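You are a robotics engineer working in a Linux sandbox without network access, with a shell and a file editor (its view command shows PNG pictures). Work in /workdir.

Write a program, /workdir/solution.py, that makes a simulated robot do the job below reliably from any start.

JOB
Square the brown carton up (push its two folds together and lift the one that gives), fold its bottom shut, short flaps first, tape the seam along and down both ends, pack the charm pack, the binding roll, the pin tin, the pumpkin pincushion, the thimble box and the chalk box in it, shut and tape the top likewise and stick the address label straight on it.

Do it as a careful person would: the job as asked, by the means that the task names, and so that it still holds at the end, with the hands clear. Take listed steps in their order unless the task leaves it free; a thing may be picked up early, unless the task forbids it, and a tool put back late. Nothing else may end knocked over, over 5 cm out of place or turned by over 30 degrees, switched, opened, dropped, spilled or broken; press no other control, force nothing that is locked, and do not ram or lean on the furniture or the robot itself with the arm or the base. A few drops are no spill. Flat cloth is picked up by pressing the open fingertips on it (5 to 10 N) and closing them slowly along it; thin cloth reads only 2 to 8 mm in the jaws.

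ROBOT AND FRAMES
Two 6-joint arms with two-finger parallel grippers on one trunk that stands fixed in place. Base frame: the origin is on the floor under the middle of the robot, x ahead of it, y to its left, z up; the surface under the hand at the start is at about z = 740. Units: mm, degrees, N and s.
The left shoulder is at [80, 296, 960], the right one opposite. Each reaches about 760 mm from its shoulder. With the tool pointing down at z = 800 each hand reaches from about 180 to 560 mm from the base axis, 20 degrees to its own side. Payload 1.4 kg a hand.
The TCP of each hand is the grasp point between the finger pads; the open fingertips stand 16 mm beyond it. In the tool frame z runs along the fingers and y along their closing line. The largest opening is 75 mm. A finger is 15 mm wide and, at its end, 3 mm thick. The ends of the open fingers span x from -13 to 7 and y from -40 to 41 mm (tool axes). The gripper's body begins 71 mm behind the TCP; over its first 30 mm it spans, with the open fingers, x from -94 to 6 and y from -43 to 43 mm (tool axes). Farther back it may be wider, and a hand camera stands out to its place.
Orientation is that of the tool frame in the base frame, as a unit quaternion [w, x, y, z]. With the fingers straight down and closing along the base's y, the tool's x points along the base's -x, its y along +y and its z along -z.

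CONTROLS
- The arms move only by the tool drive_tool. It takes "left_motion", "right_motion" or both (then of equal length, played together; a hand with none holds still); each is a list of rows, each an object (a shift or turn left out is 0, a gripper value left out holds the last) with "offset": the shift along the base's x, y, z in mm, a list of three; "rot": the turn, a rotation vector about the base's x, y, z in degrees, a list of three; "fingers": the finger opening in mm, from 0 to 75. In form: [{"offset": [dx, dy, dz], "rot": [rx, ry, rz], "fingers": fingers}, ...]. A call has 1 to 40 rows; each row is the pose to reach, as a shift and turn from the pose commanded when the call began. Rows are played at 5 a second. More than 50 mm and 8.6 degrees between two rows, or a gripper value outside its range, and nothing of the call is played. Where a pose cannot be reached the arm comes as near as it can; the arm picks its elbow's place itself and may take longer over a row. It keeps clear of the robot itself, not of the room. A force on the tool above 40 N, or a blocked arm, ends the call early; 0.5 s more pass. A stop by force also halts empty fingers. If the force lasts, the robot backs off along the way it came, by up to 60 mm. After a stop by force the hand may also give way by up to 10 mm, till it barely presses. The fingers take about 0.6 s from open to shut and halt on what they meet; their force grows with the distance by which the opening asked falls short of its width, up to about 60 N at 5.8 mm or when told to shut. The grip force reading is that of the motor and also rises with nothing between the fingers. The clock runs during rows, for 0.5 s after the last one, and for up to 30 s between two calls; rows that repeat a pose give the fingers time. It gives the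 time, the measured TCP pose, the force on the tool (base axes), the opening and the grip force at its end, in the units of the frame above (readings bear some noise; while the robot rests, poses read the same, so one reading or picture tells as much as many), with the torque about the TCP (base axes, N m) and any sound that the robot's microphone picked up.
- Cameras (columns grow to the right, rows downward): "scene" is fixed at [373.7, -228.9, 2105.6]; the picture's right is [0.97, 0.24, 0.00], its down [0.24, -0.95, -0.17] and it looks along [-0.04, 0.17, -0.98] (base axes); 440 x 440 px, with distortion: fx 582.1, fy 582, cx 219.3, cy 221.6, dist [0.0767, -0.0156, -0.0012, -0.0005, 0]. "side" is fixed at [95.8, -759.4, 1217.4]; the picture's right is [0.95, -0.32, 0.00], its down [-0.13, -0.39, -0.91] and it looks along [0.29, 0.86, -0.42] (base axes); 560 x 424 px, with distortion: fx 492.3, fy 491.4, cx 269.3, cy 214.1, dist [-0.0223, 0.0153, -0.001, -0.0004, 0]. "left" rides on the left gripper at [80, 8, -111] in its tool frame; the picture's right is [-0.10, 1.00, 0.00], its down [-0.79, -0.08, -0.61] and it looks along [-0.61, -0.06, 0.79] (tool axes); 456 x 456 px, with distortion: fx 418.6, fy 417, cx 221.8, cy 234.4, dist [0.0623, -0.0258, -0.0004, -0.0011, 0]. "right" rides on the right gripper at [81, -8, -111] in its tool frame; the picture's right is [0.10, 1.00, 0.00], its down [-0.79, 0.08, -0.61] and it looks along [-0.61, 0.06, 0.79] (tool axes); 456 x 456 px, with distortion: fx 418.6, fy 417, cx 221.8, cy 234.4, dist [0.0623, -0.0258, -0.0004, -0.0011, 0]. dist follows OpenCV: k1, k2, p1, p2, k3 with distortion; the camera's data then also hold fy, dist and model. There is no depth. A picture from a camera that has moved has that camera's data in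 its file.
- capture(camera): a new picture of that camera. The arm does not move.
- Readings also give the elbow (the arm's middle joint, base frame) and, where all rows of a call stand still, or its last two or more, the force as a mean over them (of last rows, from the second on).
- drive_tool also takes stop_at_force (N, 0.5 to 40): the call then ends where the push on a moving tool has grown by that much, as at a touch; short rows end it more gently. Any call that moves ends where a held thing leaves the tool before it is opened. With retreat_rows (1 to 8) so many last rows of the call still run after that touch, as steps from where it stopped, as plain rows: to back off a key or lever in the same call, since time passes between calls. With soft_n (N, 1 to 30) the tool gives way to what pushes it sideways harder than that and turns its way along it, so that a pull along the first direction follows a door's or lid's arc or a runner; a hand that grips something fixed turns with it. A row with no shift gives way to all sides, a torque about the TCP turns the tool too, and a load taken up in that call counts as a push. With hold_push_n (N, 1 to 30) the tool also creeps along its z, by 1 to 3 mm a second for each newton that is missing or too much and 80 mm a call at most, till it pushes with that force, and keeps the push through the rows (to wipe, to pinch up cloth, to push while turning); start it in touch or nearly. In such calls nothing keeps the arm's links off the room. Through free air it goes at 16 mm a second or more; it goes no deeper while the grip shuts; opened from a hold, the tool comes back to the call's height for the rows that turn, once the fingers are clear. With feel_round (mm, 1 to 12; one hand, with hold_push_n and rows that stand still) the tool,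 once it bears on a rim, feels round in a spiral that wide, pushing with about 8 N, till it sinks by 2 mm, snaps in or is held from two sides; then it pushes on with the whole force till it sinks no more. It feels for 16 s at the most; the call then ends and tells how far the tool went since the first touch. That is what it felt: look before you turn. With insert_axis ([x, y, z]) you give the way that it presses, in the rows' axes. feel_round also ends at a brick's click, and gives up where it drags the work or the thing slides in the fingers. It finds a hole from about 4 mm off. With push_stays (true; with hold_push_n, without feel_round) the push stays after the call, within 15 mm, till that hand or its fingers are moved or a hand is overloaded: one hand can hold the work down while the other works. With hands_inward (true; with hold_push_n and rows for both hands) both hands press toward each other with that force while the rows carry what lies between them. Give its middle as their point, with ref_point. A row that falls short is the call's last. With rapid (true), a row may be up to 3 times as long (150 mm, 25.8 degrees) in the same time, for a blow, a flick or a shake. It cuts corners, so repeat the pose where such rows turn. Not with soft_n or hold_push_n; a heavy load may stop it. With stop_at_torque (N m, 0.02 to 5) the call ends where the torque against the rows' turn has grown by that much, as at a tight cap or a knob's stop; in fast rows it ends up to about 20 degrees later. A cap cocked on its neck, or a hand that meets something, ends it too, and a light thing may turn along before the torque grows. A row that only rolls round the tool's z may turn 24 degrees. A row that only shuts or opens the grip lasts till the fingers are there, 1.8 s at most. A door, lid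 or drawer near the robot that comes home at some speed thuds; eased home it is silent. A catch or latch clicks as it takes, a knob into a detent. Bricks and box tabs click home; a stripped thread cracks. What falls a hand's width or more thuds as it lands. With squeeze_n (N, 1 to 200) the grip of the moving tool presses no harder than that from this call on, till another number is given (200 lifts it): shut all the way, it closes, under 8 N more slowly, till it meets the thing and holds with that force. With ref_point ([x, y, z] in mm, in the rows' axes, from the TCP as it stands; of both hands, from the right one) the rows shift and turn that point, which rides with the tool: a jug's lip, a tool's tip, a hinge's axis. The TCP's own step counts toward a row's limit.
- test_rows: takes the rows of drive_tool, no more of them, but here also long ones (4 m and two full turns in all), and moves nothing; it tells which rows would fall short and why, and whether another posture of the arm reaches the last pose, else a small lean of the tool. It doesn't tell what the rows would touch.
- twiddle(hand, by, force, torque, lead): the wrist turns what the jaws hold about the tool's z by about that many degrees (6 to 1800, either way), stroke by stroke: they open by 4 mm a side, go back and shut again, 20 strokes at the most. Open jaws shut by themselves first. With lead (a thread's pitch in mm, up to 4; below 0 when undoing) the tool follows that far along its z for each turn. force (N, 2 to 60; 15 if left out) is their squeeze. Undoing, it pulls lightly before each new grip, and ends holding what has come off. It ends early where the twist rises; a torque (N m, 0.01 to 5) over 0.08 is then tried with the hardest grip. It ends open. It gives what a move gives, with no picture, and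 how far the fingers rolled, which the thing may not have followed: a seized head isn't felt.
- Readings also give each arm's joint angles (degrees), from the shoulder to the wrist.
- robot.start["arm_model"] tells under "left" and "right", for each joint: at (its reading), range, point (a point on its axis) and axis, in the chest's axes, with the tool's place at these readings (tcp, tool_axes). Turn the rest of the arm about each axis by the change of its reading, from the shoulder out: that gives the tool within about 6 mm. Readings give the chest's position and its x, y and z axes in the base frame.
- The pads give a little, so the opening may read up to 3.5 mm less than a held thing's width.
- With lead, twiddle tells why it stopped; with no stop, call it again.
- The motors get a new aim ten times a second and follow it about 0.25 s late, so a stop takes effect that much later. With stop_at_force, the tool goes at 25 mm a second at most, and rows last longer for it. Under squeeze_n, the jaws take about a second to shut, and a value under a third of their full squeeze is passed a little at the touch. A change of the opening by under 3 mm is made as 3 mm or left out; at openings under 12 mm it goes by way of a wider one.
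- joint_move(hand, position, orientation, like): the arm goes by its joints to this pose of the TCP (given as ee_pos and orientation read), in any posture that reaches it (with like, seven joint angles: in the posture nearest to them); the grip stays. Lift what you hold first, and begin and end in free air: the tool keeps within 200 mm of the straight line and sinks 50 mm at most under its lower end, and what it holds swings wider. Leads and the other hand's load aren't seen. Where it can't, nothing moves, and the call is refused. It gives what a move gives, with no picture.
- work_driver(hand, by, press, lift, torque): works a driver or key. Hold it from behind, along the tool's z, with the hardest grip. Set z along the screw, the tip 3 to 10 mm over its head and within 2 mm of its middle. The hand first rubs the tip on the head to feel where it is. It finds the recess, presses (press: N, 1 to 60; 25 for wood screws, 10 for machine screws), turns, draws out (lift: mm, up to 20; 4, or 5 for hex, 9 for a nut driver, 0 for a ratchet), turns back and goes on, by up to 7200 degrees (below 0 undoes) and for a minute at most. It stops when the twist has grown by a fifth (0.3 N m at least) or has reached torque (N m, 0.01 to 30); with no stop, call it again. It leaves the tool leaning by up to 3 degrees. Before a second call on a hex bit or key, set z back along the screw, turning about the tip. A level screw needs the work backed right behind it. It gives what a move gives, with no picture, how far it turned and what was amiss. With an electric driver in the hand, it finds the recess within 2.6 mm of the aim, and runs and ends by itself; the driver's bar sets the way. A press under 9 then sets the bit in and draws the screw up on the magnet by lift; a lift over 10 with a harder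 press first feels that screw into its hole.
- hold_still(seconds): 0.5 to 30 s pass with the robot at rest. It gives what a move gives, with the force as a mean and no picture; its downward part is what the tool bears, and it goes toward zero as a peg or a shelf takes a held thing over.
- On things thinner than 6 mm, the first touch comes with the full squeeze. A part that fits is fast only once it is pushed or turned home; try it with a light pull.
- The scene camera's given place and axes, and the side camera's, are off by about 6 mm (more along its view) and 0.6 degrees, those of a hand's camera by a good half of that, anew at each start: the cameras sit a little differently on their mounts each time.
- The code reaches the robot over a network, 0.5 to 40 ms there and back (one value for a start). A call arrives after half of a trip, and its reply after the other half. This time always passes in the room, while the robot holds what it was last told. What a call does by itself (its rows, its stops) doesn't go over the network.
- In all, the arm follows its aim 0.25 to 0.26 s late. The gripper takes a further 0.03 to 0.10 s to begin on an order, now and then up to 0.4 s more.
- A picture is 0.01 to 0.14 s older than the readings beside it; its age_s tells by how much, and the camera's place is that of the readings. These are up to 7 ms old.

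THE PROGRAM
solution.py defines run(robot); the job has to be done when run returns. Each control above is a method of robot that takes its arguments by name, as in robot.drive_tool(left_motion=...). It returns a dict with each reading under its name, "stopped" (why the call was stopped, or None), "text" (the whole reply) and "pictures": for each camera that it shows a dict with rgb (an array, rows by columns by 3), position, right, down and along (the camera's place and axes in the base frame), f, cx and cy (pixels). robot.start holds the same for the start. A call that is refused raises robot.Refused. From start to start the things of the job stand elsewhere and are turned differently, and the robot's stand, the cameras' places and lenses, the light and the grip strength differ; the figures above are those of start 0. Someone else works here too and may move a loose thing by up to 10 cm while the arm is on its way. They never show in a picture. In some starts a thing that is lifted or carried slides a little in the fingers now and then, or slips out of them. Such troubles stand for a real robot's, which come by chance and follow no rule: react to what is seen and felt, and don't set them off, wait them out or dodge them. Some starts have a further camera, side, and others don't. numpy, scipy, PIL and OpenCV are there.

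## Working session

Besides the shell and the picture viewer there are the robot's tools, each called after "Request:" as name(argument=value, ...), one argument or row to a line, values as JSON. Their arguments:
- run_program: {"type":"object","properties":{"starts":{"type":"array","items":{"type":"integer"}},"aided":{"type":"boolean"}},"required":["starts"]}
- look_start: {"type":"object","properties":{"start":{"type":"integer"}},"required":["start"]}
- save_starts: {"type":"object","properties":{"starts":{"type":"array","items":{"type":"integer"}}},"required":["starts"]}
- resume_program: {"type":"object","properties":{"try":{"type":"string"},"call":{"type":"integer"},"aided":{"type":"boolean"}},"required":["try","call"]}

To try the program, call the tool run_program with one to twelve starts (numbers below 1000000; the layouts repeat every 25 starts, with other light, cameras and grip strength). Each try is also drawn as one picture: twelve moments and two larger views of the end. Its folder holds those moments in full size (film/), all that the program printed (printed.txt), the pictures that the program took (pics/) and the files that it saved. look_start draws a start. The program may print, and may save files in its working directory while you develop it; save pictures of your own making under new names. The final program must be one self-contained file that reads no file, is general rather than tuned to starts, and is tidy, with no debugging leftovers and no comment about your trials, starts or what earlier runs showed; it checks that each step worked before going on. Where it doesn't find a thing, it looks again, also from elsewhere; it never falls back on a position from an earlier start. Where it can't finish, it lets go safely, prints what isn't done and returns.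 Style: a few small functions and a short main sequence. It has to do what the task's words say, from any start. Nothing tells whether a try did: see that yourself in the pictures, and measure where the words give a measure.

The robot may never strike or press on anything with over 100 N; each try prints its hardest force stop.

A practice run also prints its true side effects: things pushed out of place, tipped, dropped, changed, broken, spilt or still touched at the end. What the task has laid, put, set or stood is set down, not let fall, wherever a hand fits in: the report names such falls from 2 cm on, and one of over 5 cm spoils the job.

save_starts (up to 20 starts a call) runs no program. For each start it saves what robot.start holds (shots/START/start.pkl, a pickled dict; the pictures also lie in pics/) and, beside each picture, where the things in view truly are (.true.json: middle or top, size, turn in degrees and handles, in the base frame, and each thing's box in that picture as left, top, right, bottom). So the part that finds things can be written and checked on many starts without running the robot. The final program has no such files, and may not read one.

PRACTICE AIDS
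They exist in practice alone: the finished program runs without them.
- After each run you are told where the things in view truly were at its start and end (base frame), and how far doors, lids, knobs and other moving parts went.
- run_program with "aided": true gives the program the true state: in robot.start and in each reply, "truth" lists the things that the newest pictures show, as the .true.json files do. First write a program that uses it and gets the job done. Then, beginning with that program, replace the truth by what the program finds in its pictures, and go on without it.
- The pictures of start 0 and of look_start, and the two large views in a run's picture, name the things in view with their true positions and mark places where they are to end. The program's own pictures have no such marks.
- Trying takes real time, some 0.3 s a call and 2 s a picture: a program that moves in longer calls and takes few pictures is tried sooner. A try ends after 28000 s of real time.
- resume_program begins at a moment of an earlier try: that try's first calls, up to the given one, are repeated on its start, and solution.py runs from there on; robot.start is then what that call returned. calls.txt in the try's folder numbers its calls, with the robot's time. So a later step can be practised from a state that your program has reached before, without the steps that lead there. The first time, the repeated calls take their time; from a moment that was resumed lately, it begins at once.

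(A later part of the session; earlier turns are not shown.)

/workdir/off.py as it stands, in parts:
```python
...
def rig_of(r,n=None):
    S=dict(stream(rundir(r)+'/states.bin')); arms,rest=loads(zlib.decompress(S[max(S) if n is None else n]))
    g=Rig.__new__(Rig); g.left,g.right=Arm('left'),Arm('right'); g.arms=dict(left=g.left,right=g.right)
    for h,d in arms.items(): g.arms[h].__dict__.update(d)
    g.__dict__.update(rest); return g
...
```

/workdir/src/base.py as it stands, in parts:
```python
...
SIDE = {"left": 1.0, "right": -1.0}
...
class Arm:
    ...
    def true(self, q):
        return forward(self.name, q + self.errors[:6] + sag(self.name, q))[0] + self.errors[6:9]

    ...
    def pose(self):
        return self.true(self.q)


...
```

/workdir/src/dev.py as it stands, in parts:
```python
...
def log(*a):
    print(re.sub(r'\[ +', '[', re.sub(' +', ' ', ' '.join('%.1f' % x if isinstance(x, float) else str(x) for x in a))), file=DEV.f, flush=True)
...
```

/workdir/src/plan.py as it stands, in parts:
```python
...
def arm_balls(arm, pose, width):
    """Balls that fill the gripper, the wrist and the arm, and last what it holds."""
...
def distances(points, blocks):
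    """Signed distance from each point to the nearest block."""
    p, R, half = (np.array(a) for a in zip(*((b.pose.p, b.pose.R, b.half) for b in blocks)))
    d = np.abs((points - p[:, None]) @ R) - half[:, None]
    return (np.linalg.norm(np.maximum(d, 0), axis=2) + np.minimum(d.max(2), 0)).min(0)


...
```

```bash
cd /workdir && cat src/goods.py
```

```text
# ---------------------------------------------------------------- picking up and putting down

def over(pose, righting=0):
    """Where a hand hovers before it comes down to a pose; a leaning hand that is righted has that pose better in sight."""
    hover = pose + (70 * Z - (50 + 2 * righting) * (X + Y) * pose.R[:, 2])
    return hover * Pose(R=rotmat(righting * max(0, -pose.R[2, 0]) * Y))


def grasps(name, lean, askew=0):
    """Tool poses in a good's frame that hold it by its sides; a positive lean lowers the camera."""
    if name == "gun":
        return [Pose((-75, -17, 30), rotmat(-lean / 2 * Y) @ DOWN)]
    form, size, _ = GOODS[name]
    yaws = range(0, 360, 90 if form is CUBE else 20)
    height = 16 if form is PLUMP else size[2]
    return [upright(height * Z, yaw + askew) * Pose(R=rotmat(-lean * Y) @ DOWN) * Pose((4, 0, -8)) for yaw in yaws]


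def thickness(name, grasp):
    """The width of a thing between the fingers."""
    return BULK[name][0][1][np.abs(grasp.R[:2, 1]).argmax()]


def opening(name, grasp):
    return min(75, thickness(name, grasp) + 22)


def holds(arm, name, grasp):
    return abs(arm.width - thickness(name, grasp) + 2) < 9


def reaching(g, hand, name, frame, grasp, blocks=()):
    """Rates how a hand can take or leave a thing in a frame, with some further blocks in its way."""
    for pose in (frame * grasp, over(frame * grasp)):
        yield room(g.arms[hand], pose, opening(name, grasp), [*g.blocks(name), *blocks])


def takes(g, name, frame, blocks=()):
    """The ways to take a thing, each as a rating, a hand and a grasp."""
    for askew, lean, hand in itertools.product((0, -12, 12), range(0, 61, 10), SIDE):
        for grasp in grasps(name, lean, askew):
            yield min(18 - lean / 5 - abs(askew) / 3, 69 - thickness(name, grasp), *reaching(g, hand, name, frame, grasp, blocks)), hand, grasp


def approach(g, name, plan):
    """Brings a hand over a thing, until a look from there shows it still in its place; gives the plan for that place."""
    seen = None
    for _ in range(5):
        frame = g.frames[name] or locate(g, name)
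        hand, grasp, *rest = plan(frame)
        width, hovers = opening(name, grasp), [over(frame * grasp, righting) for righting in (20, 10, 0)]
        park(g, OTHER[hand])
        travel(g, hand, max(hovers, key=lambda pose: min(3, room(g.arms[hand], pose, width, g.blocks()))), width)
        if seen and seen.gap(frame)[0] < 15:
            return hand, grasp, *rest
        seen, g.frames[name] = frame, FINDERS[name](g, [View(g, "scene"), View(g, hand)])
    raise Failed(f"the {name} does not stay where it is seen")


def pick(g, name, plan):
    """Lifts a thing; plan gives the hand, the grasp and anything else for the frame in which it lies."""
    squeeze, weight = (10, 0.4) if name in GOODS else (200, 4.3)
    for _ in range(4):
        hand, grasp, *rest = approach(g, name, plan)
        arm, pose = g.arms[hand], g.frames[name] * grasp
        g.homes.setdefault(name, g.frames[name])
        g.move(speed=80, **{hand: arm.goal.toward(pose, 0.7)})
        g.move(speed=60, **{hand: pose + arm.lag.clip(-5, 5) * (X + Y)})
        if arm.pose.gap(pose)[0] < 10:
            g.grip(rows=5, squeeze=squeeze, **{hand: 0})
        state(g, "took " + name)
        if holds(arm, name, grasp):
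            arm.load = weight, grasp.inv() * np.mean([centre for centre, _ in BULK[name]], 0)
            g.move(speed=80, **{hand: over(pose)})
        if holds(arm, name, grasp):
            del g.things[name]
            arm.carried, arm.held, arm.idle = (name, grasp), lining(bulk(name, grasp.inv())), True
            return hand, *rest
        let_go(g, hand, opening(name, grasp))
        g.move(**{hand: over(pose)})
        g.frames[name], arm.idle = None, True
    raise Failed(f"the {name} cannot be picked up")


def let_go(g, hand, width):
    arm = g.arms[hand]
    arm.carried, arm.load, arm.held = None, (0.0, np.zeros(3)), np.zeros((0, 4))
    g.move(**{hand: arm.goal})
    g.grip(**{hand: width})


def put(g, hand, frame):
    """Sets what a hand carries down on the table."""
    name, grasp = g.arms[hand].carried
    travel(g, hand, over(frame * grasp))
    check(holds(g.arms[hand], name, grasp), f"the {name} has slipped out of the fingers")
    g.move(speed=70, **{hand: frame * grasp})
    let_go(g, hand, opening(name, grasp))
    note(g, name, frame)
    g.move(**{hand: over(frame * grasp)})
    g.arms[hand].idle = True


def shift(g, name, frames):
    """Moves a good to one of some frames, the best ones first."""
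    def plan(frame):
        def rate(option):
            (number, there), (spare, hand, grasp) = option
            yield min(spare, 12 - 8 * number / len(frames))
            yield from reaching(g, hand, name, there, grasp)

        ((_, there), (_, hand, grasp)), rating = best(itertools.product(enumerate(frames), takes(g, name, frame)), rate)
        log("shift", name[:5], hand[0], np.round(there.p[:2]), rating)
        if rating < -3:
            raise NoRoom(f"there is no room to move the {name}")
        return hand, grasp, there

    put(g, *pick(g, name, plan))


def likeliest(liking, yaws, count=12):
    """Frames at the places that are liked best, 24 mm apart."""
    order = np.argsort(-liking[::6, ::6], axis=None)[:count]
    return [upright(place, yaw) for place in GRID[::6, ::6].reshape(-1, 3)[order] for yaw in yaws]


def in_way(g, blocks):
    return [name for name in GOODS if name in g.things and apart(g.things[name], blocks) < 5]


def make_room(g, blocks):
    """Moves goods out of some blocks and from where the standing carton would bar them; tells whether there were any."""
    def handy(name, frame):
        return any(take[0] > 2 for take in takes(g, name, frame, [Block(g.spot + 87 * Z, (170, 230, 174))]))

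    moved = False
    for name in sorted(set(GOODS) & set(g.things), key=lambda name: g.things[name][0].pose.p[0]):
        if name in in_way(g, blocks) or not handy(name, g.frames[name] or locate(g, name)):
            free = np.minimum(clearance(g, g.blocks(name) + blocks), away(g.spot.p) - 130)
            liking = 3 * np.minimum(free, 50) - np.abs(away(shoulder("left")) - 380) / 4 - away(shoulder("right")) / 10
            frames = likeliest(liking - 500 * (clearance(g, blocks, brink=40) < 48), range(0, 360, 30), 20)
            with contextlib.suppress(NoRoom):
                shift(g, name, sorted(frames, key=lambda frame: not handy(name, frame)))
                moved = True
    return moved


# ---------------------------------------------------------------- packing

STOWAGE = {  # in the order of packing, each good's frame over the middle of the carton's underside
    "charm pack": upright((0, 66, 7), -90), "binding roll": upright((-39, 0, 7)),
    "pin tin": upright((-39, 0, 45)), "pumpkin pincushion": upright((6, 66, 31), -90),
    "thimble box": upright((14, -66, 7), 90), "chalk box": upright((14, -62, 39), 90)}


def packed(g, name):
    return g.carton is not None and g.carton.foot > 0 and (np.abs(g.carton.rim.inv() * g.frames[name].p)[:2] < (72, 102)).all()


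def stowing(g, name):
    """A good's way down from the rim frame, as deep as the right hand fits into the carton, and the lean of the grasp for that."""
    def frames(drop, lean, turn, inset, tilt):
        frame = STOWAGE[name] * upright((inset, 0, drop - g.carton.height), turn)
        above = Pose(frame * vec(2, 0, 95 - frame.p[2]), rotmat(-tilt * Y) @ frame.R)
        return [frame.toward(above, share) for share in (1, 0.6, 0.3, 0)]

    def rate(option):
        drop, lean, turn, inset, tilt = option
        yield 7 - drop / 3 - abs(turn) / 20 - abs(inset) / 8 + (lean - tilt) / 30
        grasp, way = grasps(name, lean)[0], [g.carton.rim * frame for frame in frames(*option)]
        yield from (room(g.right, frame * grasp, thickness(name, grasp) + 10, g.blocks(name)) for frame in way[::-1])
        yield apart(bulk(name, way[-1] + 10 * Z), g.things["carton"])

    option, rating = best(itertools.product(range(0, 41, 2), range(0, -16, -3), (0, -10, 10, -20, 20), (0, -2, 3, 6), (0, 15)), rate)
    log("stow", name[:5], *option, rating)
    check(rating > -3, f"there is no room for the {name} in the carton")
    return frames(*option), option[1]


def fetch(g, name, lean):
    """Picks a good up with the right hand leaning so; where it lies too far off for that, it is first moved nearer."""
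    def rated(frame):
        options = [grasp for grasp in grasps(name, lean) if thickness(name, grasp) < 60]
        return best(options, lambda grasp: reaching(g, "right", name, frame, grasp))

    def plan(frame):
        grasp, rating = rated(frame)
        check(rating > -3, f"there is no room to grasp the {name}")
        return "right", grasp

    for _ in range(3):
        if rated(g.frames[name] or locate(g, name))[1] > 2:
            break
        free = np.minimum(clearance(g, g.blocks(name), brink=4), clearance(g, g.things["carton"], brink=100) - 20)
        liking = 5 * np.minimum(free, 55) - np.maximum(away(shoulder("right")), 390) - away(g.frames[name].p) / 4
        shift(g, name, sorted(likeliest(liking, range(0, 360, 30), 40), key=lambda frame: -min(8, rated(frame)[1])))
    pick(g, name, plan)


def pack(g, name):
    """Sets a good down in its place in the carton."""
    if g.frames[name] and packed(g, name):
        return
    bring_back(g)
    way, lean = stowing(g, name)
    fetch(g, name, lean)
    rim, grasp = track(g, g.carton, hands=["left"], skew=0).rim, grasps(name, lean)[0]
    park(g, "left")
    travel(g, "right", rim * way[0] * grasp)
    g.move(speed=70, right=[rim * frame * grasp + -4 * Z for frame in way])
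    state(g, "stowed %s" % np.round(g.right.lag), show=())
    check(holds(g.right, name, grasp) and g.right.lag[2] > -15, f"the {name} does not go into the carton")
    let_go(g, "right", thickness(name, grasp) + 10)
    note(g, name, rim * STOWAGE[name] + -g.carton.height * Z)
    g.move(speed=100, right=[rim * frame * grasp for frame in way[::-1]])
    g.right.idle = True


# ---------------------------------------------------------------- the label

def see_label(g, frame, droop=0):
    """How the label lies in its plane, which is about that of a frame, or hangs down from the pinched end by an angle."""
    def shape(numbers):
        hanging = Pose(-30 * X, rotmat((droop + numbers[3]) * Y)) * Pose(30 * X)
        return [frame * hanging * upright((*numbers[:2], 0), numbers[2]) * part(CUBE, 0, (90, 56, 0.4))]

    numbers, contrast = fit(look(g, frame.p, ["right"]), WHITE, shape, np.zeros(4), (12, 12, 10, droop / 4))
    state(g, "label %s %.2f" % (numbers, contrast), show=("address label",))
    check(contrast > 0.25, "the label is not over the carton")
    return upright((*numbers[:2], 0), numbers[2])


def peel_label(g, place):
    """Peels the label off its feeder with the left hand and holds it over its place; gives the pinch, in its frame."""
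    label = locate(g, "label") + 75 * Z
    pinches = [(turn, pitch, tip(-30 * X, rotmat(turn * Z) @ rotmat(pitch * Y) @ axes(X, camera * Y)))
               for turn in range(-60, 61, 10) for pitch in (18, 26, 34, 42) for camera in (-1, 1)]

    def rate(option):
        turn, pitch, pinch = option
        yield 15 - (abs(turn) + abs(pitch - 26)) / 6
        yield from (room(g.left, frame * pinch, 20, g.blocks("label", "carton"), g.things["label"] + g.things["carton"]) for frame in (label, place + 8 * Z))

    (_, pitch, pinch), rating = best(pinches, rate)
    log("pinch", _, pitch, rating)
    check(rating > -3, "there is no room to take the label")
    travel(g, "left", label * pinch * Pose(-35 * Z), 24)
    g.move(speed=40, left=label * pinch)
    g.grip(rows=4, squeeze=15, left=0)
    g.move(speed=25, left=[label * Pose(shift) * pinch for shift in ((-10, 0, 15), (-20, 0, 70))])
    g.left.held = vec((0, 0, 45, 30), (0, 0, 75, 30))
    travel(g, "left", place * pinch + 75 * Z)
    g.left.held = np.zeros((0, 4))
    return see_label(g, place + 75 * Z, pitch + 4).inv() * pinch


def stick_label(g):
    """Lays the label lengthwise on the shut carton and presses it on."""
    carton = track(g, g.carton, skew=0)
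    place = carton.rim * upright((-34, 40, 2), -90)

    def dab(x, y, height):
        return tip(place * vec(x, y, height), carton.leaning(20, 25))

    pinch = peel_label(g, place)
    g.move(speed=50, left=place * Pose(7 * Z, rotmat(-5 * Y)) * pinch)
    travel(g, "right", dab(36, 0, 45), 0)
    for x, y in ((36, 0), (0, 0), (-34, 0), *itertools.product((-34, 0, 34), (-18, 18))):
        g.move(speed=80, right=[dab(x, y, 20), dab(x, y, 1)])
        g.move(push=dict(right=-8 * Z), right=dab(x, y, 1))
        if not g.left.idle:
            state(g, "dab", True, show=("address label",))
            g.grip(left=8)
            g.move(speed=30, left=g.left.goal + place.R @ (-45, 0, 5))
            park(g, "left")
        g.move(speed=80, right=[dab(x, y, 1), dab(x, y, 20)])
    far, askew = see_label(g, track(g, carton, skew=0).rim * carton.rim.inv() * place).gap(Pose())
    check(far < 25 and askew < 6, "the label does not lie straight on the carton")
```

```bash
cd /workdir && cat src/sight.py; cat mk sm lg
```

```text
# ---------------------------------------------------------------- pictures

def disc(radius):
    return cv2.getStructuringElement(cv2.MORPH_ELLIPSE, (2 * radius + 1,) * 2)


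class View:
    """A picture, with where its camera and the arms stood."""

    def __init__(self, g, name):
        if name in SIDE:
            g.wait(0.5)
        picture = g.robot.capture(camera=name)["pictures"][name]
        self.name, self.rgb = name, np.asarray(picture["rgb"], np.uint8)
        self.lens = np.array([[picture["f"], 0, picture["cx"]], [0, picture.get("fy", picture["f"]), picture["cy"]], [0, 0, 1]])
        self.dist = np.array(picture.get("dist", np.zeros(5)), float)
        axes_given = Rotation.from_matrix(np.column_stack([picture[k] for k in ("right", "down", "along")]))
        self.mount = (g.arms[name].read.inv() if name in SIDE else Pose()) * Pose(picture["position"], axes_given.as_matrix())
        self.stood = {hand: (arm.q, arm.width) for hand, arm in g.arms.items()}
        self.place(g)
        self.mask(g)

    def place(self, g):
        """Puts the camera where it truly is."""
        arm = g.arms.get(self.name)
        carrier, errors = (arm.true(self.stood[arm.name][0]), arm.errors[9:]) if arm else (Pose(), g.errors)
        self.pose = carrier * Pose(self.mount.p + errors[:3], rotmat(errors[3:]) @ self.mount.R)

    def mask(self, g):
        """Marks the pixels that the robot leaves in sight and that have the table behind them."""
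        free = np.ones(self.rgb.shape[:2], np.uint8)
        if g.table is not None:
            rays = (self.rays(np.dstack(np.indices(free.shape)[::-1])) @ self.pose.R.T).reshape(*free.shape, 3)
            ground = self.pose.p + rays * (TABLE - self.pose.p[2]) / np.minimum(rays[..., 2:], -0.01)
            free = cv2.remap(cv2.erode(g.table, disc(3)), np.float32((ground - GRID[0, 0])[..., 1::-1] / 4), None, cv2.INTER_NEAREST)
        for hand, (q, width) in self.stood.items():
            points, radii = arm_balls(g.arms[hand], g.arms[hand].true(q), width)
            for pixel, radius, depth in zip(self.pixels(points), radii, (points - self.pose.p) @ self.pose.R[:, 2]):
                if depth > radius + 25:
                    spare = 4 if hand == self.name else 15
                    cv2.circle(free, pixel.astype(int), int(self.lens[0, 0] * (radius + spare) / depth), 0, -1)
        self.free = free > 0
        if self.name in SIDE:
            self.free[int(0.84 * len(free)):] = False

    def pixels(self, points):
        p = (np.asarray(points, float) - self.pose.p) @ self.pose.R
        xy = np.clip(p[..., :2] / np.maximum(p[..., 2:], 1), -20, 20)
        r = np.minimum((xy * xy).sum(-1, keepdims=True), 1)
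        k1, k2, p1, p2, k3 = self.dist
        xy = xy * (1 + r * (k1 + r * (k2 + r * k3)) + 2 * xy @ vec([p2], [p1])) + r * vec(p2, p1)
        return xy * self.lens.diagonal()[:2] + self.lens[:2, 2]

    def rays(self, pixels):
        """Directions through pixels, in the camera's axes."""
        xy = cv2.undistortPoints(np.asarray(pixels, float).reshape(-1, 1, 2), self.lens, self.dist).reshape(-1, 2)
        rays = np.column_stack([xy, np.ones(len(xy))])
        return rays / np.linalg.norm(rays, axis=1, keepdims=True)

    def colours(self):
        """For each pixel the logarithms of red and of blue over green, and of brightness, less those of the table."""
        light = np.log(cv2.GaussianBlur(self.rgb.astype(np.float32), (0, 0), 0.6) + 2)
        colours = np.dstack([light[..., ::2] - light[..., 1:2], light[..., 1]])
        table = vec(-0.13, -0.34, 4.6)
        green = colours[(np.abs(colours - table) < (0.1, 0.15, 0.9)).all(2)]
        return colours - np.float32(np.median(green, 0) if len(green) > 2000 else table)

    def outline(self, solids, spare=0):
        """The pixels that convex solids cover, and so many more round them."""
        covered = np.zeros(self.free.shape, np.uint8)
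        for solid in solids:
            cv2.fillConvexPoly(covered, cv2.convexHull(np.int32(self.pixels(solid) * 16)), 1, shift=4)
        return cv2.dilate(covered, disc(spare)) > 0

    def sample(self, image, points):
        """What an image laid over this picture holds at a grid of points."""
        return cv2.remap(image.astype(np.float32), self.pixels(points).astype(np.float32), None, cv2.INTER_LINEAR)

    def shows(self, points, hidden, spare=1):
        """Which of a grid of points are in sight past the robot and some solids."""
        return self.sample(self.free & ~self.outline(hidden, spare), points)


def look(g, point, hands=SIDE, turn=0, distance=380):
    """Pictures of a point from above and from the hands, each from its own side or from so many degrees further round."""
    views = []
    for hand in [hand for hand in hands if norm(point - shoulder(hand)) < 820]:
        arm, surroundings = g.arms[hand], (g.blocks(), (), partner(g, hand))
        lens, sight = vec(80, 0, -111), vec(-sin(30), 0, cos(30))
        wanted = rotmat((heading(point - shoulder(hand)) + turn - 12 * SIDE[hand]) * Z) @ vec(cos(48), 0, -sin(48))

        def rate(pose):
            nearer = distance - norm(pose * lens - point)
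            yield 25 - 16 * norm(pose.R @ sight - wanted) - nearer / 15 - norm(joints(hand, pose)[0] - arm.motors) / 40
            yield room(arm, pose, 75, *surroundings)

        options = [Pose(point - R @ (far * sight + lens), R) for far in range(distance, 280, -50) for R in attitudes(hand, point, range(20, 96, 15))]
        travel(g, hand, best(options, rate)[0], None if len(arm.held) else 75)
        views.append(View(g, hand))
        arm.idle = True
    views.insert(0, View(g, "scene"))
    notice_moves(g, views)
    return views


def like(sample, tolerances):
    """A tone: it rates colours from 1 near a sample down to -1 beyond the tolerances."""
    return lambda colours: np.clip(2.5 * (1 - np.linalg.norm((colours - np.float32(sample)) / np.float32(tolerances), axis=2)), -1, 1)


GRID = np.dstack([*np.mgrid[100:1000:4.0, -900:500:4.0], np.full((225, 350), TABLE)])  # the table's plane


def spot(views, tone, shape, height, yaws, hidden=(), within=True):
    """Where on the table a shape stands out best in a tone, as x, y and yaw, and how well, up to 1."""
    total, count = -0.3, 0.3
    for view in views:
        shown = view.shows(GRID + height * Z, hidden)
        total, count = total + shown * tone(view.sample(view.colours, GRID + height * Z)), count + shown
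    ratings = []
    for yaw in yaws:
        stamp = np.zeros((111, 111), np.float32)
        for solid in shape((0, 0, yaw)):
            cv2.fillConvexPoly(stamp, cv2.convexHull(np.int32(solid[:, 1::-1] / 4 + 55.5)), 1)
        ring = cv2.dilate(stamp, disc(4)) - cv2.dilate(stamp, disc(1))
        ratings.append(np.where(within, cv2.filter2D(total / count, -1, stamp / stamp.sum() - ring / ring.sum()) / 2, -1))
    k, i, j = np.unravel_index(np.argmax(ratings), np.shape(ratings))
    return vec(*GRID[i, j, :2], yaws[k]), ratings[k][i, j]


class Pane:
    """The part of a picture round some solids, as a tone at an even scale."""

    def __init__(self, view, tone, solids, hidden, margin, grain):
        points = np.concatenate(solids)
        size = max(100, (points.mean(0) - view.pose.p) @ view.pose.R[:, 2]) / view.lens[0, 0]
        pixels, end = view.pixels(points), np.array(view.free.shape[::-1])
        self.low = np.clip(pixels.min(0) - margin / size, 0, end - 4).astype(int)
        high = np.clip(pixels.max(0) + margin / size, self.low + 4, end).astype(int)
        self.view, self.zoom = view, size / grain
        tones = (tone(view.colours) * (view.free & ~view.outline(hidden, 1)))[self.low[1]:high[1], self.low[0]:high[0]]
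        self.tones = cv2.resize(np.float32(tones), None, fx=self.zoom, fy=self.zoom)

    def cover(self, solids):
        covered = np.zeros(self.tones.shape, np.uint8)
        for corners in np.int32(((self.view.pixels(solids) - self.low + 0.5) * self.zoom - 0.5) * 16):
            cv2.fillConvexPoly(covered, cv2.convexHull(corners), 1, shift=4)
        return covered

    def score(self, solids):
        covered = self.cover(solids)
        return cv2.mean(self.tones, covered)[0] * cv2.countNonZero(covered)

    def sides(self, solids):
        """The sum and the count of the tones seen just inside an outline, and of those just outside it."""
        covered = self.cover(solids)
        bands = [self.tones[band] for band in (covered > cv2.erode(covered, disc(5)), covered < cv2.dilate(covered, disc(5)))]
        return np.array([(band.sum(), np.count_nonzero(band)) for band in bands])


def fit(views, tone, shape, start, spread, hidden=(), grain=1.0):
    """The numbers near start with which a shape's outline best covers a tone, and its contrast there, up to 1."""
    start, spread = np.array(start, float), np.array(spread, float)
    panes = [Pane(view, tone, shape(start), hidden, 25 + 3 * spread[0], grain) for view in views]
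    panes = sorted(panes, key=lambda pane: -pane.sides(shape(start))[1, 1] / max(pane.zoom, 1))[:4]
    rng, middle, scatter = np.random.default_rng(0), np.zeros(len(start)), np.eye(len(start))
    for _ in range(10 + 3 * np.count_nonzero(spread)):
        steps = rng.multivariate_normal(0 * middle, scatter, 24)
        scores = [sum(pane.score(solids) for pane in panes) - 5 * x @ x for x in middle + steps for solids in [shape(start + x * spread)]]
        steps = steps[np.argsort(scores)[-6:]]
        middle, scatter = middle + steps.mean(0), 0.6 * scatter + 0.4 * steps.T @ steps / 6
    numbers = start + middle * spread
    sums, counts = sum(pane.sides(shape(numbers)) for pane in panes).T
    return numbers, sums / (counts + 50) @ (0.5, -0.5)


# ---------------------------------------------------------------- calibration

SURVEY = {
    "left": ((-25, 0, 135, 70, 40, 5), (10, 30, 85, 80, 35, 25), (30, -25, 150, 10, 75, 95), (20, 10, 80, 65, 80, 80),
             (40, -20, 105, 75, 100, 25), (25, 5, 130, -15, 90, -100), (45, -10, 150, -10, 125, -95), (25, 30, 60, 80, 95, -90)),
    "right": ((0, 30, 95, 75, 40, 40), (-25, -5, 135, 35, 35, 65), (10, -15, 125, 30, 100, 95), (50, -25, 110, 75, 95, 60),
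              (30, 20, 115, 15, 145, -80), (20, 0, 145, -20, 130, -95), (30, -20, 130, 30, 85, -80), (-20, 25, 60, 70, 75, -100))}


def features(view):
    """Rays to the distinct spots of a picture, and their descriptors."""
    grey = cv2.cvtColor(view.rgb, cv2.COLOR_RGB2GRAY)
    sift = cv2.SIFT_create(contrastThreshold=0.012 * grey.mean() / 100)
    spots, codes = sift.detectAndCompute(grey, view.free.astype(np.uint8))
    if len(spots) < 3:
        return np.tile(Z, (3, 1)), np.zeros((3, 128))
    return view.rays(np.array([s.pt for s in spots]) - 0.25), np.sqrt(codes / codes.sum(1, keepdims=True))


def matches(views):
    """For each spot seen in two pictures, the numbers of both and its ray in each."""
    found = []
    for (i, (rays, codes)), (j, (others, theirs)) in itertools.combinations(enumerate(map(features, views)), 2):
        apart = cdist(codes, theirs)
        nearest, (first, second) = apart.argmin(1), np.sort(apart, 1)[:, :2].T
        good = np.flatnonzero((first < np.minimum(0.75 * second, 0.5)) & (apart.argmin(0)[nearest] == np.arange(len(codes))))
        found += [((i, j), (rays[k], others[nearest[k]])) for k in good if len(good) >= 4]
    if len(found) < 50:
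        raise Failed("the cameras show too little to calibrate the arms")
    return [np.array(column) for column in zip(*found)]


def calibrate(g, views, pairs, touches=()):
    """Finds the errors of arms and cameras that make matching rays meet and put the touches on the table."""
    numbers, rays = pairs
    spread = np.array(([0.7] * 3 + [3] * 3 + [15] * 3 + [3] * 3 + [0.3] * 3) * 2 + [6] * 3 + [0.5] * 3)

    def misses(errors):
        g.left.errors, g.right.errors, g.errors = np.split(errors, [15, 30])
        for view in views:
            view.place(g)
        p, R = (np.array(a)[numbers] for a in zip(*((v.pose.p, v.pose.R) for v in views)))
        d = np.einsum("nkij,nkj->nki", R, rays)
        normals = np.cross(p[:, 1:] - p[:, :1], d)
        heights = [lowest(arm.true(q), 0) - TABLE for arm, q in touches]
        return np.append(420 * (normals[:, 0] * d[:, 1]).sum(1) / np.linalg.norm(normals, axis=(1, 2)), heights)

    errors = np.concatenate([g.left.errors, g.right.errors, g.errors])
    for scale in (2, 1, 1) if touches else (40, 40, 20, 20, 10, 10, 5, 5, 3, 2, 2, 1, 1):
        miss = misses(errors)
        slopes = np.column_stack([(misses(errors + step) - miss) / 0.01 for step in 0.01 * np.eye(36)])
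        weights = np.where(np.arange(len(miss)) < len(rays), (scale + miss ** 2 / scale) ** -2, 1)
        errors = errors - np.linalg.solve(slopes.T * weights @ slopes + np.diag(spread ** -2), slopes.T * weights @ miss + errors / spread ** 2)
    agreeing = (np.abs(misses(errors)) < 1).sum()
    for view in views:
        view.mask(g)
    for arm in g.arms.values():
        arm.goal = arm.true(joints(arm.name, arm.aim)[0])
    return agreeing


def survey(g):
    """Pictures from above and from many postures of both arms."""
    g.play({hand: [(arm.pose + 40 * Z, 0 * Z), (PARK[hand], 0 * Z)] for hand, arm in g.arms.items()}, dict(left=75, right=75))
    views = [View(g, "scene")]
    for postures in zip(*SURVEY.values()):
        g.play({hand: [(forward(hand, q)[0], 0 * Z)] for hand, q in zip(SURVEY, postures)})
        views += [View(g, hand) for hand in SIDE]
    return views
#!/usr/bin/env python3
# mk files... [@run:call]   (dev build);  mk final
import sys,pickle,base64,glob,os,py_compile,re
os.chdir('/workdir')
fs=[a for a in sys.argv[1:] if a[0]!='@' and a!='final']
core=[f'src/{n}.py' for n in 'base plan sight things carton tape goods main'.split() if os.path.exists(f'src/{n}.py')]
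if 'final' in sys.argv:
    s=''.join(l for f in core for l in open(f) if not re.match(r'\s*(log|state|side)\(',l))
else: s=''.join(open(f).read() for f in core+['src/dev.py']+fs)
for a in sys.argv[1:]:
    if a[0]=='@':
        r,c,*k=a[1:].split(':'); d=glob.glob(f'runs/{r}*')[0] if '_' not in r else f'runs/{r.replace("_","_start")}'; f=open(d+'/states.bin','rb'); S={}
        try:
            while 1: n,b=pickle.load(f); S[n]=b
        except EOFError: pass
        s+='\nRESUME = (%s, %r)\n'%(c,base64.b64encode(S[int((k or [c])[0])])); print(d)
open('solution.py','w').write(s); py_compile.compile('solution.py',doraise=True)
#!/bin/bash
# sm [run]: troubles of each start of the newest run_program call
cd /workdir; N=${1:-$(ls -dt runs/*/ | head -1 | cut -d/ -f2 | cut -d_ -f1)}
for R in runs/${N}_*/; do echo "== ${R:5} $(date -r $R/calls.txt +%H:%M) $(tail -1 $R/calls.txt | cut -d' ' -f1-3) $(tail -1 $R/printed.txt | cut -c1-40)"
[ -f $R/log.txt ] && awk '/^STEP/{s=$2" "$3" "$4} /^ *#[0-9]/{n=$1} /^TROUBLE/{$1="";print "  "s" "n":"$0}' $R/log.txt | cut -c1-130 || grep Trouble $R/printed.txt; done
#!/bin/bash
# lg [from-pattern] [start]: logs of the newest run_program call
cd /workdir; N=$(ls -dt runs/*/ | head -1 | cut -d/ -f2 | cut -d_ -f1)
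for R in runs/${N}_*${2:+start$2}/; do echo "== $R"; sed -n "/${1:-.}/,\$p" $R/log.txt | sed 's/\. / /g; s/\.\]/]/g' | cut -c1-220; done
```

```bash
cd /workdir; cat st tryat.py; ls -la runs/097_start159 runs/097_start154 runs/097_start149 | grep -E "views|states|:$"; grep -n "dragged\|^squaring" runs/097_start157/log.txt | head -8; echo; python3 - <<'E'
import glob,re,collections
# heights that worked in raise_fold
for f in sorted(glob.glob('runs/09[3-7]_*/log.txt')):
    L=[l for l in open(f) if re.search(r'#\d+ fold \d+ ',l)]
    s=' '.join(re.search(r'fold (\d+) (-?\d+)',l).group(1)+':'+re.search(r'fold (\d+) (-?\d+)',l).group(2) for l in L)
    if len(L)!=6: print(f[5:-8],s)
E
```

```text
#!/usr/bin/env python3
# st RUN from to [step]: working points, lags, pushes and forces in the rim frame
exec(open('/workdir/off.py').read())
a=sys.argv
for n in range(int(a[2]),int(a[3])+1,int((a+[1])[4])):
    g=rig_of(a[1],n); r=g.carton.rim
    print(n,' | '.join(re.sub(r'\[ ','[',re.sub(' +',' ','%s e%s P%s F%s w%d'%(*[np.round(v).astype(int) for v in(r.inv()*(m.pose*m.point),-m.lag@r.R,m.push@r.R,m.force@r.R)],m.width))) for m in g.arms.values() if not m.idle))
# python3 tryat.py 'code' RUN_START:CALL ... : dry run from recorded states
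src=open('/workdir/dry.py').read(); exec(src[:src.index('def one(s)')])
ims=[]; DEV.last={}
for a in sys.argv[2:]:
    r,n=a.split(':'); g=mock_of(r,int(n)); OUT=[]; bad=''; t0=time.time()
    try: exec(sys.argv[1],globals(),dict(g=g))
    except Exception as e:
        tb=traceback.extract_tb(e.__traceback__)[2:]; bad='%s in %s'%(str(e)[:90],'>'.join(f.name+('' if isinstance(e,Failed) else ':%d'%f.lineno) for f in tb if f.name!='check'))
    print(a,'; '.join(k for k,_ in itertools.groupby(o for _,o in OUT)),bad,'(%.0fs)'%(time.time()-t0)); ims.append(draw(g,a))
montage(ims,4,gamma=1)
runs/097_start149:
-rw-r--r--   1 agent agent 2148851 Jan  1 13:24 states.bin
runs/097_start154:
-rw-r--r--   1 agent agent 4528727 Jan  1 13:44 states.bin
runs/097_start159:
-rw-r--r--   1 agent agent 3826822 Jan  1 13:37 states.bin
22:squaring [24. -15.] 12.9 -30 2.3
40:squaring [24. -13.] 12.9 -30 2.3
44:#155 dragged 
46:squaring [14. -8.] 5.0 -30 2.3
50:#175 dragged carton[347 -17 742] y-89 t0
52:squaring [9. -4.] 3.9 -30 2.3
56:#195 dragged carton[353 -20 742] y-90 t0
58:squaring [8. -5.] 4.0 -30 2.3

093_start100 
093_start101 
093_start102 
093_start104 
093_start105 
093_start106 
093_start107 
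093_start108 
093_start109 
093_start110 
093_start111 
093_start122 
094_start112 
094_start113 
094_start114 
094_start115 
094_start116 
094_start117 
094_start118 
094_start119 
094_start120 
094_start121 
094_start123 
094_start124 
095_start125 
095_start126 
095_start127 
095_start128 
095_start129 
095_start130 
095_start131 
095_start132 
095_start133 
095_start134 
095_start135 
095_start136 
096_start147 0:-13 0:-11 12:-15 0:-13 0:-13 12:-16 0:-11 0:-11 12:-18 0:-15 0:-13 0:-12 12:-17 0:-11 0:-11 12:-21 0:-16 0:-9 0:-9 12:-17 0:-10 0:-11 12:-24 0:-15 0:-14 0:-15 0:-17
097_start150 0:-9 0:-72 0:-2 0:0 12:-3 45:-6 90:-0 50:-2
097_start154 0:-7 0:-92 0:-4 0:-92 0:-4 0:-2 12:-5 45:-7 90:0 50:-2
097_start158 0:-8 0:-87 0:-31 0:-91 0:-7 0:-5 12:-8 45:-6 90:-1 50:-2
097_start161 
```

```bash
cd /workdir && sed -n '/STEP [0-9]* pack chalk/,/STEP [0-9]* fold_short/p' runs/097_start154/log.txt | cut -c1-150 | head -40; grep -n "^label\|MOVED" runs/097_start154/log.txt | head; sed -n '/stick_label/,$p' runs/097_start159/log.txt | cut -c1-150 | head -20
```

```text
STEP 636 pack chalk box
stow chalk 0 -6 0 3 0 6.0
shift chalk l [340. -36.] 3
chalk box [587.7 -58. 12.9] 0.57 0.37
shift chalk l [340. -36.] 3
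#644 took chalk box carton[496 -163 792] y-57 t90
chalk box [582.1 -57.6 16. ] 0.67 0.31
shift chalk l [340. -36.] 3
chalk box [582.1 -58.4 14.8] 0.58 0.43
shift chalk l [340. -36.] 3
#660 took chalk box 
chalk box [338.1 -46.6 42.2] 0.68 0.15
#676 took chalk box 
#682 track [431. -202. 793.] yaw 33 err [-4.8 0.1 1. ] -0.1 skew -0 flaps [0. 0. 0. 0.] ['0.56'] 
#685 stowed [-2. -0. -2.] 
STEP 688 fold_short_flap 1
4:label [578. 104.2 0.2] 0.84 0.60
13:label [575.4 106.9 -0. ] 0.87 0.78
276:label [523.8 128.7 11. ] 0.32 0.25
286:label [523.9 128.8 11. ] 0.33 0.24
296:label [523.9 128.8 10.8] 0.32 0.24
310:MOVED thimble box
STEP 762 stick_label
#769 track [439. -198. 793.] yaw 36 err [-10.5 2.9 1. ] -0.6 skew -0 flaps [90. 90. 90. 90.] ['0.59'] 
label [583.5 72. 0.9] 0.66 0.83
pinch 0 26 15.0
#783 label [-55.1 -5.9 8.6 4.7] 0.26 label[395 -185 900] y-143 t34
#789 dab label[427 -237 851] y-152 t1
#824 track [440. -202. 793.] yaw 37 err [-11.1 2.8 1. ] -0.5 skew -0 flaps [90. 90. 90. 90.] ['0.59'] carton[509 -162 792] y-53 t90
#829 label [48.6 -4.7 -9.3 0. ] 0.81 label[426 -236 845] y-152 t0
TROUBLE the label does not lie straight on the carton
#841 track [441. -201. 793.] yaw 36 err [-10.3 3.4 1. ] -0.7 skew -0 flaps [90. 90. 90. 90.] ['0.55'] carton[509 -162 792] y-53 t90
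STEP 841 stick_label
#848 track [441. -201. 793.] yaw 36 err [-10.1 3.4 1. ] -0.8 skew -0 flaps [90. 90. 90. 90.] ['0.55'] 
label [696.7 -730.9 178.2] 0.29 0.19
pinch 60 18 -590.4
TROUBLE there is no room to take the label
#868 track [441. -202. 793.] yaw 37 err [-10.5 3.2 1. ] -0.5 skew -1 flaps [90. 90. 90. 90.] ['0.58'] 
STEP 868 stick_label
#875 track [441. -202. 793.] yaw 37 err [-10.4 3.2 1. ] -0.5 skew -1 flaps [90. 90. 90. 90.] ['0.59'] 
MOVED label
label [597.8 -781. 157.2] 0.41 0.41
```

```bash
cd /workdir && cat > /tmp/a.py <<'E'
exec(open('/workdir/off.py').read())
prev=None
for n in range(630,760):
    g=rig_of('097_154',n)
    if prev is not None:
        out=[]
        for h in SIDE:
            a,b=prev.arms[h],g.arms[h]
            best_=(1e9,)
            for s in np.linspace(0,1,12):
                q=a.q*(1-s)+b.q*s
                P,r=arm_balls(b,b.true(q),max(a.width,b.width))
                d=distances(P,g.things['label'])-r
                if d.min()<best_[0]: best_=(d.min(),d.argmin(),s,P[d.argmin()])
            if best_[0]<30: print(n,h,'%.0f ball %d at %.1f'%best_[:3],np.round(best_[3]),np.round(b.pose.p),np.round(b.pose.R[:,2],2),np.round(b.force))
    prev=g
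E
python3 /tmp/a.py; sed -n '640,646p' runs/097_start154/calls.txt | cut -c1-150; python3 - <<'E'
exec(open('/workdir/off.py').read())
for n in (154,155,174,175,194,195):
    g=rig_of('097_157',n); print(n,[(np.round(a.lag),np.round(a.push)) for a in g.arms.values()])
E
```

```text
638 left 12 ball 2 at 0.9 [599.  99. 830.] [555.  13. 828.] [ 0.2 -0.5 -0.8] [ 2. -2. -0.]
639 left 14 ball 8 at 0.3 [592.  32. 827.] [555.  13. 828.] [ 0.2 -0.5 -0.8] [ 2. -2. -0.]
640 left 14 ball 8 at 0.0 [592.  32. 827.] [554.  13. 828.] [ 0.2 -0.5 -0.8] [ 2. -1.  0.]
641 left 14 ball 8 at 0.3 [592.  32. 827.] [554.  13. 828.] [ 0.2 -0.5 -0.8] [ 2. -1.  0.]
642 left 14 ball 8 at 0.0 [592.  32. 827.] [554.  13. 829.] [ 0.2 -0.5 -0.8] [ 1. -1. -1.]
643 left -6 ball 50 at 1.0 [514. 103. 816.] [578. -23. 796.] [ 0.3 -0.6 -0.7] [-1.  2.  7.]
644 left -7 ball 50 at 0.2 [516.  98. 810.] [587. -53. 776.] [ 0.3 -0.7 -0.7] [-0. -1.  1.]
645 left 7 ball 50 at 1.0 [525.  73. 782.] [587. -56. 778.] [ 0.3 -0.7 -0.6] [ 0. -0.  2.]
646 left 7 ball 50 at 0.0 [525.  73. 782.] [587. -56. 778.] [ 0.3 -0.7 -0.6] [0. 0. 2.]
647 left -9 ball 50 at 0.5 [518.  94. 811.] [568. -17. 828.] [ 0.3 -0.7 -0.7] [ 3. -1. -0.]
648 left 6 ball 50 at 1.0 [508. 113. 834.] [568. -17. 828.] [ 0.3 -0.7 -0.7] [ 1. -1.  1.]
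649 left 6 ball 50 at 0.0 [508. 113. 834.] [568. -17. 828.] [ 0.3 -0.7 -0.7] [ 2. -1. -0.]
650 left 6 ball 50 at 0.2 [508. 113. 834.] [568. -17. 828.] [ 0.3 -0.7 -0.7] [ 2. -1. -0.]
651 left 6 ball 50 at 0.2 [508. 113. 834.] [568. -17. 828.] [ 0.3 -0.7 -0.7] [ 2. -1. -0.]
652 left 6 ball 50 at 0.0 [508. 113. 834.] [568. -17. 828.] [ 0.3 -0.7 -0.7] [ 1. -2. -0.]
653 left 7 ball 50 at 0.0 [508. 113. 834.] [546.  12. 833.] [ 0.3 -0.5 -0.8] [-7.  3.  0.]
654 left 16 ball 8 at 0.8 [582.  33. 831.] [546.  12. 833.] [ 0.3 -0.5 -0.8] [-7.  3.  0.]
655 left 16 ball 8 at 0.0 [582.  33. 831.] [546.  12. 833.] [ 0.3 -0.5 -0.8] [-1.  1. -1.]
656 left 17 ball 8 at 0.1 [582.  33. 832.] [546.  12. 833.] [ 0.3 -0.5 -0.8] [-1.  1. -1.]
657 left 17 ball 8 at 0.0 [582.  33. 832.] [548.  11. 834.] [ 0.3 -0.5 -0.8] [-2.  1.  0.]
658 left 4 ball 50 at 1.0 [506.  96. 805.] [571. -31. 788.] [ 0.3 -0.6 -0.7] [ 5. -2. -1.]
659 left 4 ball 50 at 0.0 [506.  96. 805.] [578. -50. 763.] [ 0.3 -0.7 -0.6] [-6.  3.  2.]
660 left 16 ball 47 at 0.0 [531.  41. 823.] [579. -52. 763.] [ 0.4 -0.7 -0.6] [-1.  1.  0.]
661 left 5 ball 50 at 0.5 [505.  92. 804.] [561. -20. 826.] [ 0.3 -0.7 -0.7] [ 1. -1. -2.]
662 left 16 ball 50 at 0.0 [496. 107. 832.] [308.   2. 832.] [ 0.5 -0.6 -0.7] [-2.  2.  1.]
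640 1331.3 s hold_still
641 1331.3 s capture
642 1332.9 s drive_tool
643 1334.8 s drive_tool
644 1336.4 s drive_tool
645 1337.5 s drive_tool
646 1338.8 s drive_tool
154 [(array([ 1.,  2., -2.]), array([ 0.,  0., -8.])), (array([-1., -1., -5.]), array([ 0.,  0., -8.]))]
155 [(array([22., -8., -2.]), array([ 3., -1., -8.])), (array([ 4., -5., -5.]), array([-0., -4., -8.]))]
174 [(array([ 1.,  3., -3.]), array([ 0.,  0., -8.])), (array([-2., -2., -5.]), array([ 0.,  0., -8.]))]
175 [(array([16., -3., -2.]), array([ 3., -1., -8.])), (array([ 0., -4., -5.]), array([ 2., -3., -8.]))]
194 [(array([ 1.,  1., -3.]), array([ 0.,  0., -8.])), (array([-2.,  2., -6.]), array([ 0.,  0., -8.]))]
195 [(array([16., -4., -2.]), array([ 4., -1., -8.])), (array([-0., -0., -5.]), array([ 3., -3., -8.]))]
```

```bash
cd /workdir && python3 - <<'E'
import glob,re,collections
import numpy as np
R=collections.defaultdict(list)
for f in sorted(glob.glob('runs/09[3-7]_*/log.txt')):
    for l in open(f):
        m=re.match(r'(label|gun) \[(.*)\] (-?[\d.]+) (-?[\d.]+)',l)
        if m: R[m[1]].append((float(m[3]),float(m[4]),f[5:-8]))
for k,v in R.items():
    print(k,len(v)); print(' '.join('%.2f/%.2f:%s'%(a,b,c[-3:]) for a,b,c in sorted(v)[:34]))
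E
```

```text
gun 451
0.01/0.00:105 0.01/0.18:105 0.02/0.19:105 0.02/0.19:105 0.12/0.15:100 0.13/0.21:107 0.15/0.24:107 0.16/0.48:110 0.17/0.08:100 0.17/0.14:100 0.17/0.15:100 0.21/0.08:131 0.24/0.06:143 0.24/0.37:145 0.24/0.71:101 0.25/0.06:143 0.25/0.06:143 0.25/0.07:143 0.25/0.07:143 0.25/0.08:143 0.25/0.09:143 0.26/0.06:143 0.26/0.07:143 0.26/0.07:143 0.26/0.07:143 0.26/0.13:143 0.26/0.39:145 0.26/0.44:126 0.27/0.06:143 0.27/0.06:143 0.27/0.07:143 0.27/0.41:122 0.27/0.56:110 0.28/0.04:143
label 151
0.29/0.19:159 0.32/0.24:154 0.32/0.25:154 0.33/0.24:154 0.41/0.41:159 0.41/0.41:159 0.47/0.10:161 0.56/0.82:137 0.65/0.81:139 0.66/0.83:159 0.67/0.85:125 0.68/0.27:141 0.68/0.28:158 0.68/0.36:121 0.69/0.82:146 0.70/0.33:106 0.72/0.25:101 0.72/0.34:133 0.72/0.41:118 0.72/0.72:145 0.72/0.75:130 0.72/0.75:142 0.72/0.79:132 0.73/0.27:114 0.74/0.65:138 0.75/0.49:135 0.75/0.65:131 0.75/0.66:126 0.76/0.41:126 0.76/0.41:140 0.76/0.60:144 0.76/0.68:131 0.77/0.72:134 0.78/0.35:150
```

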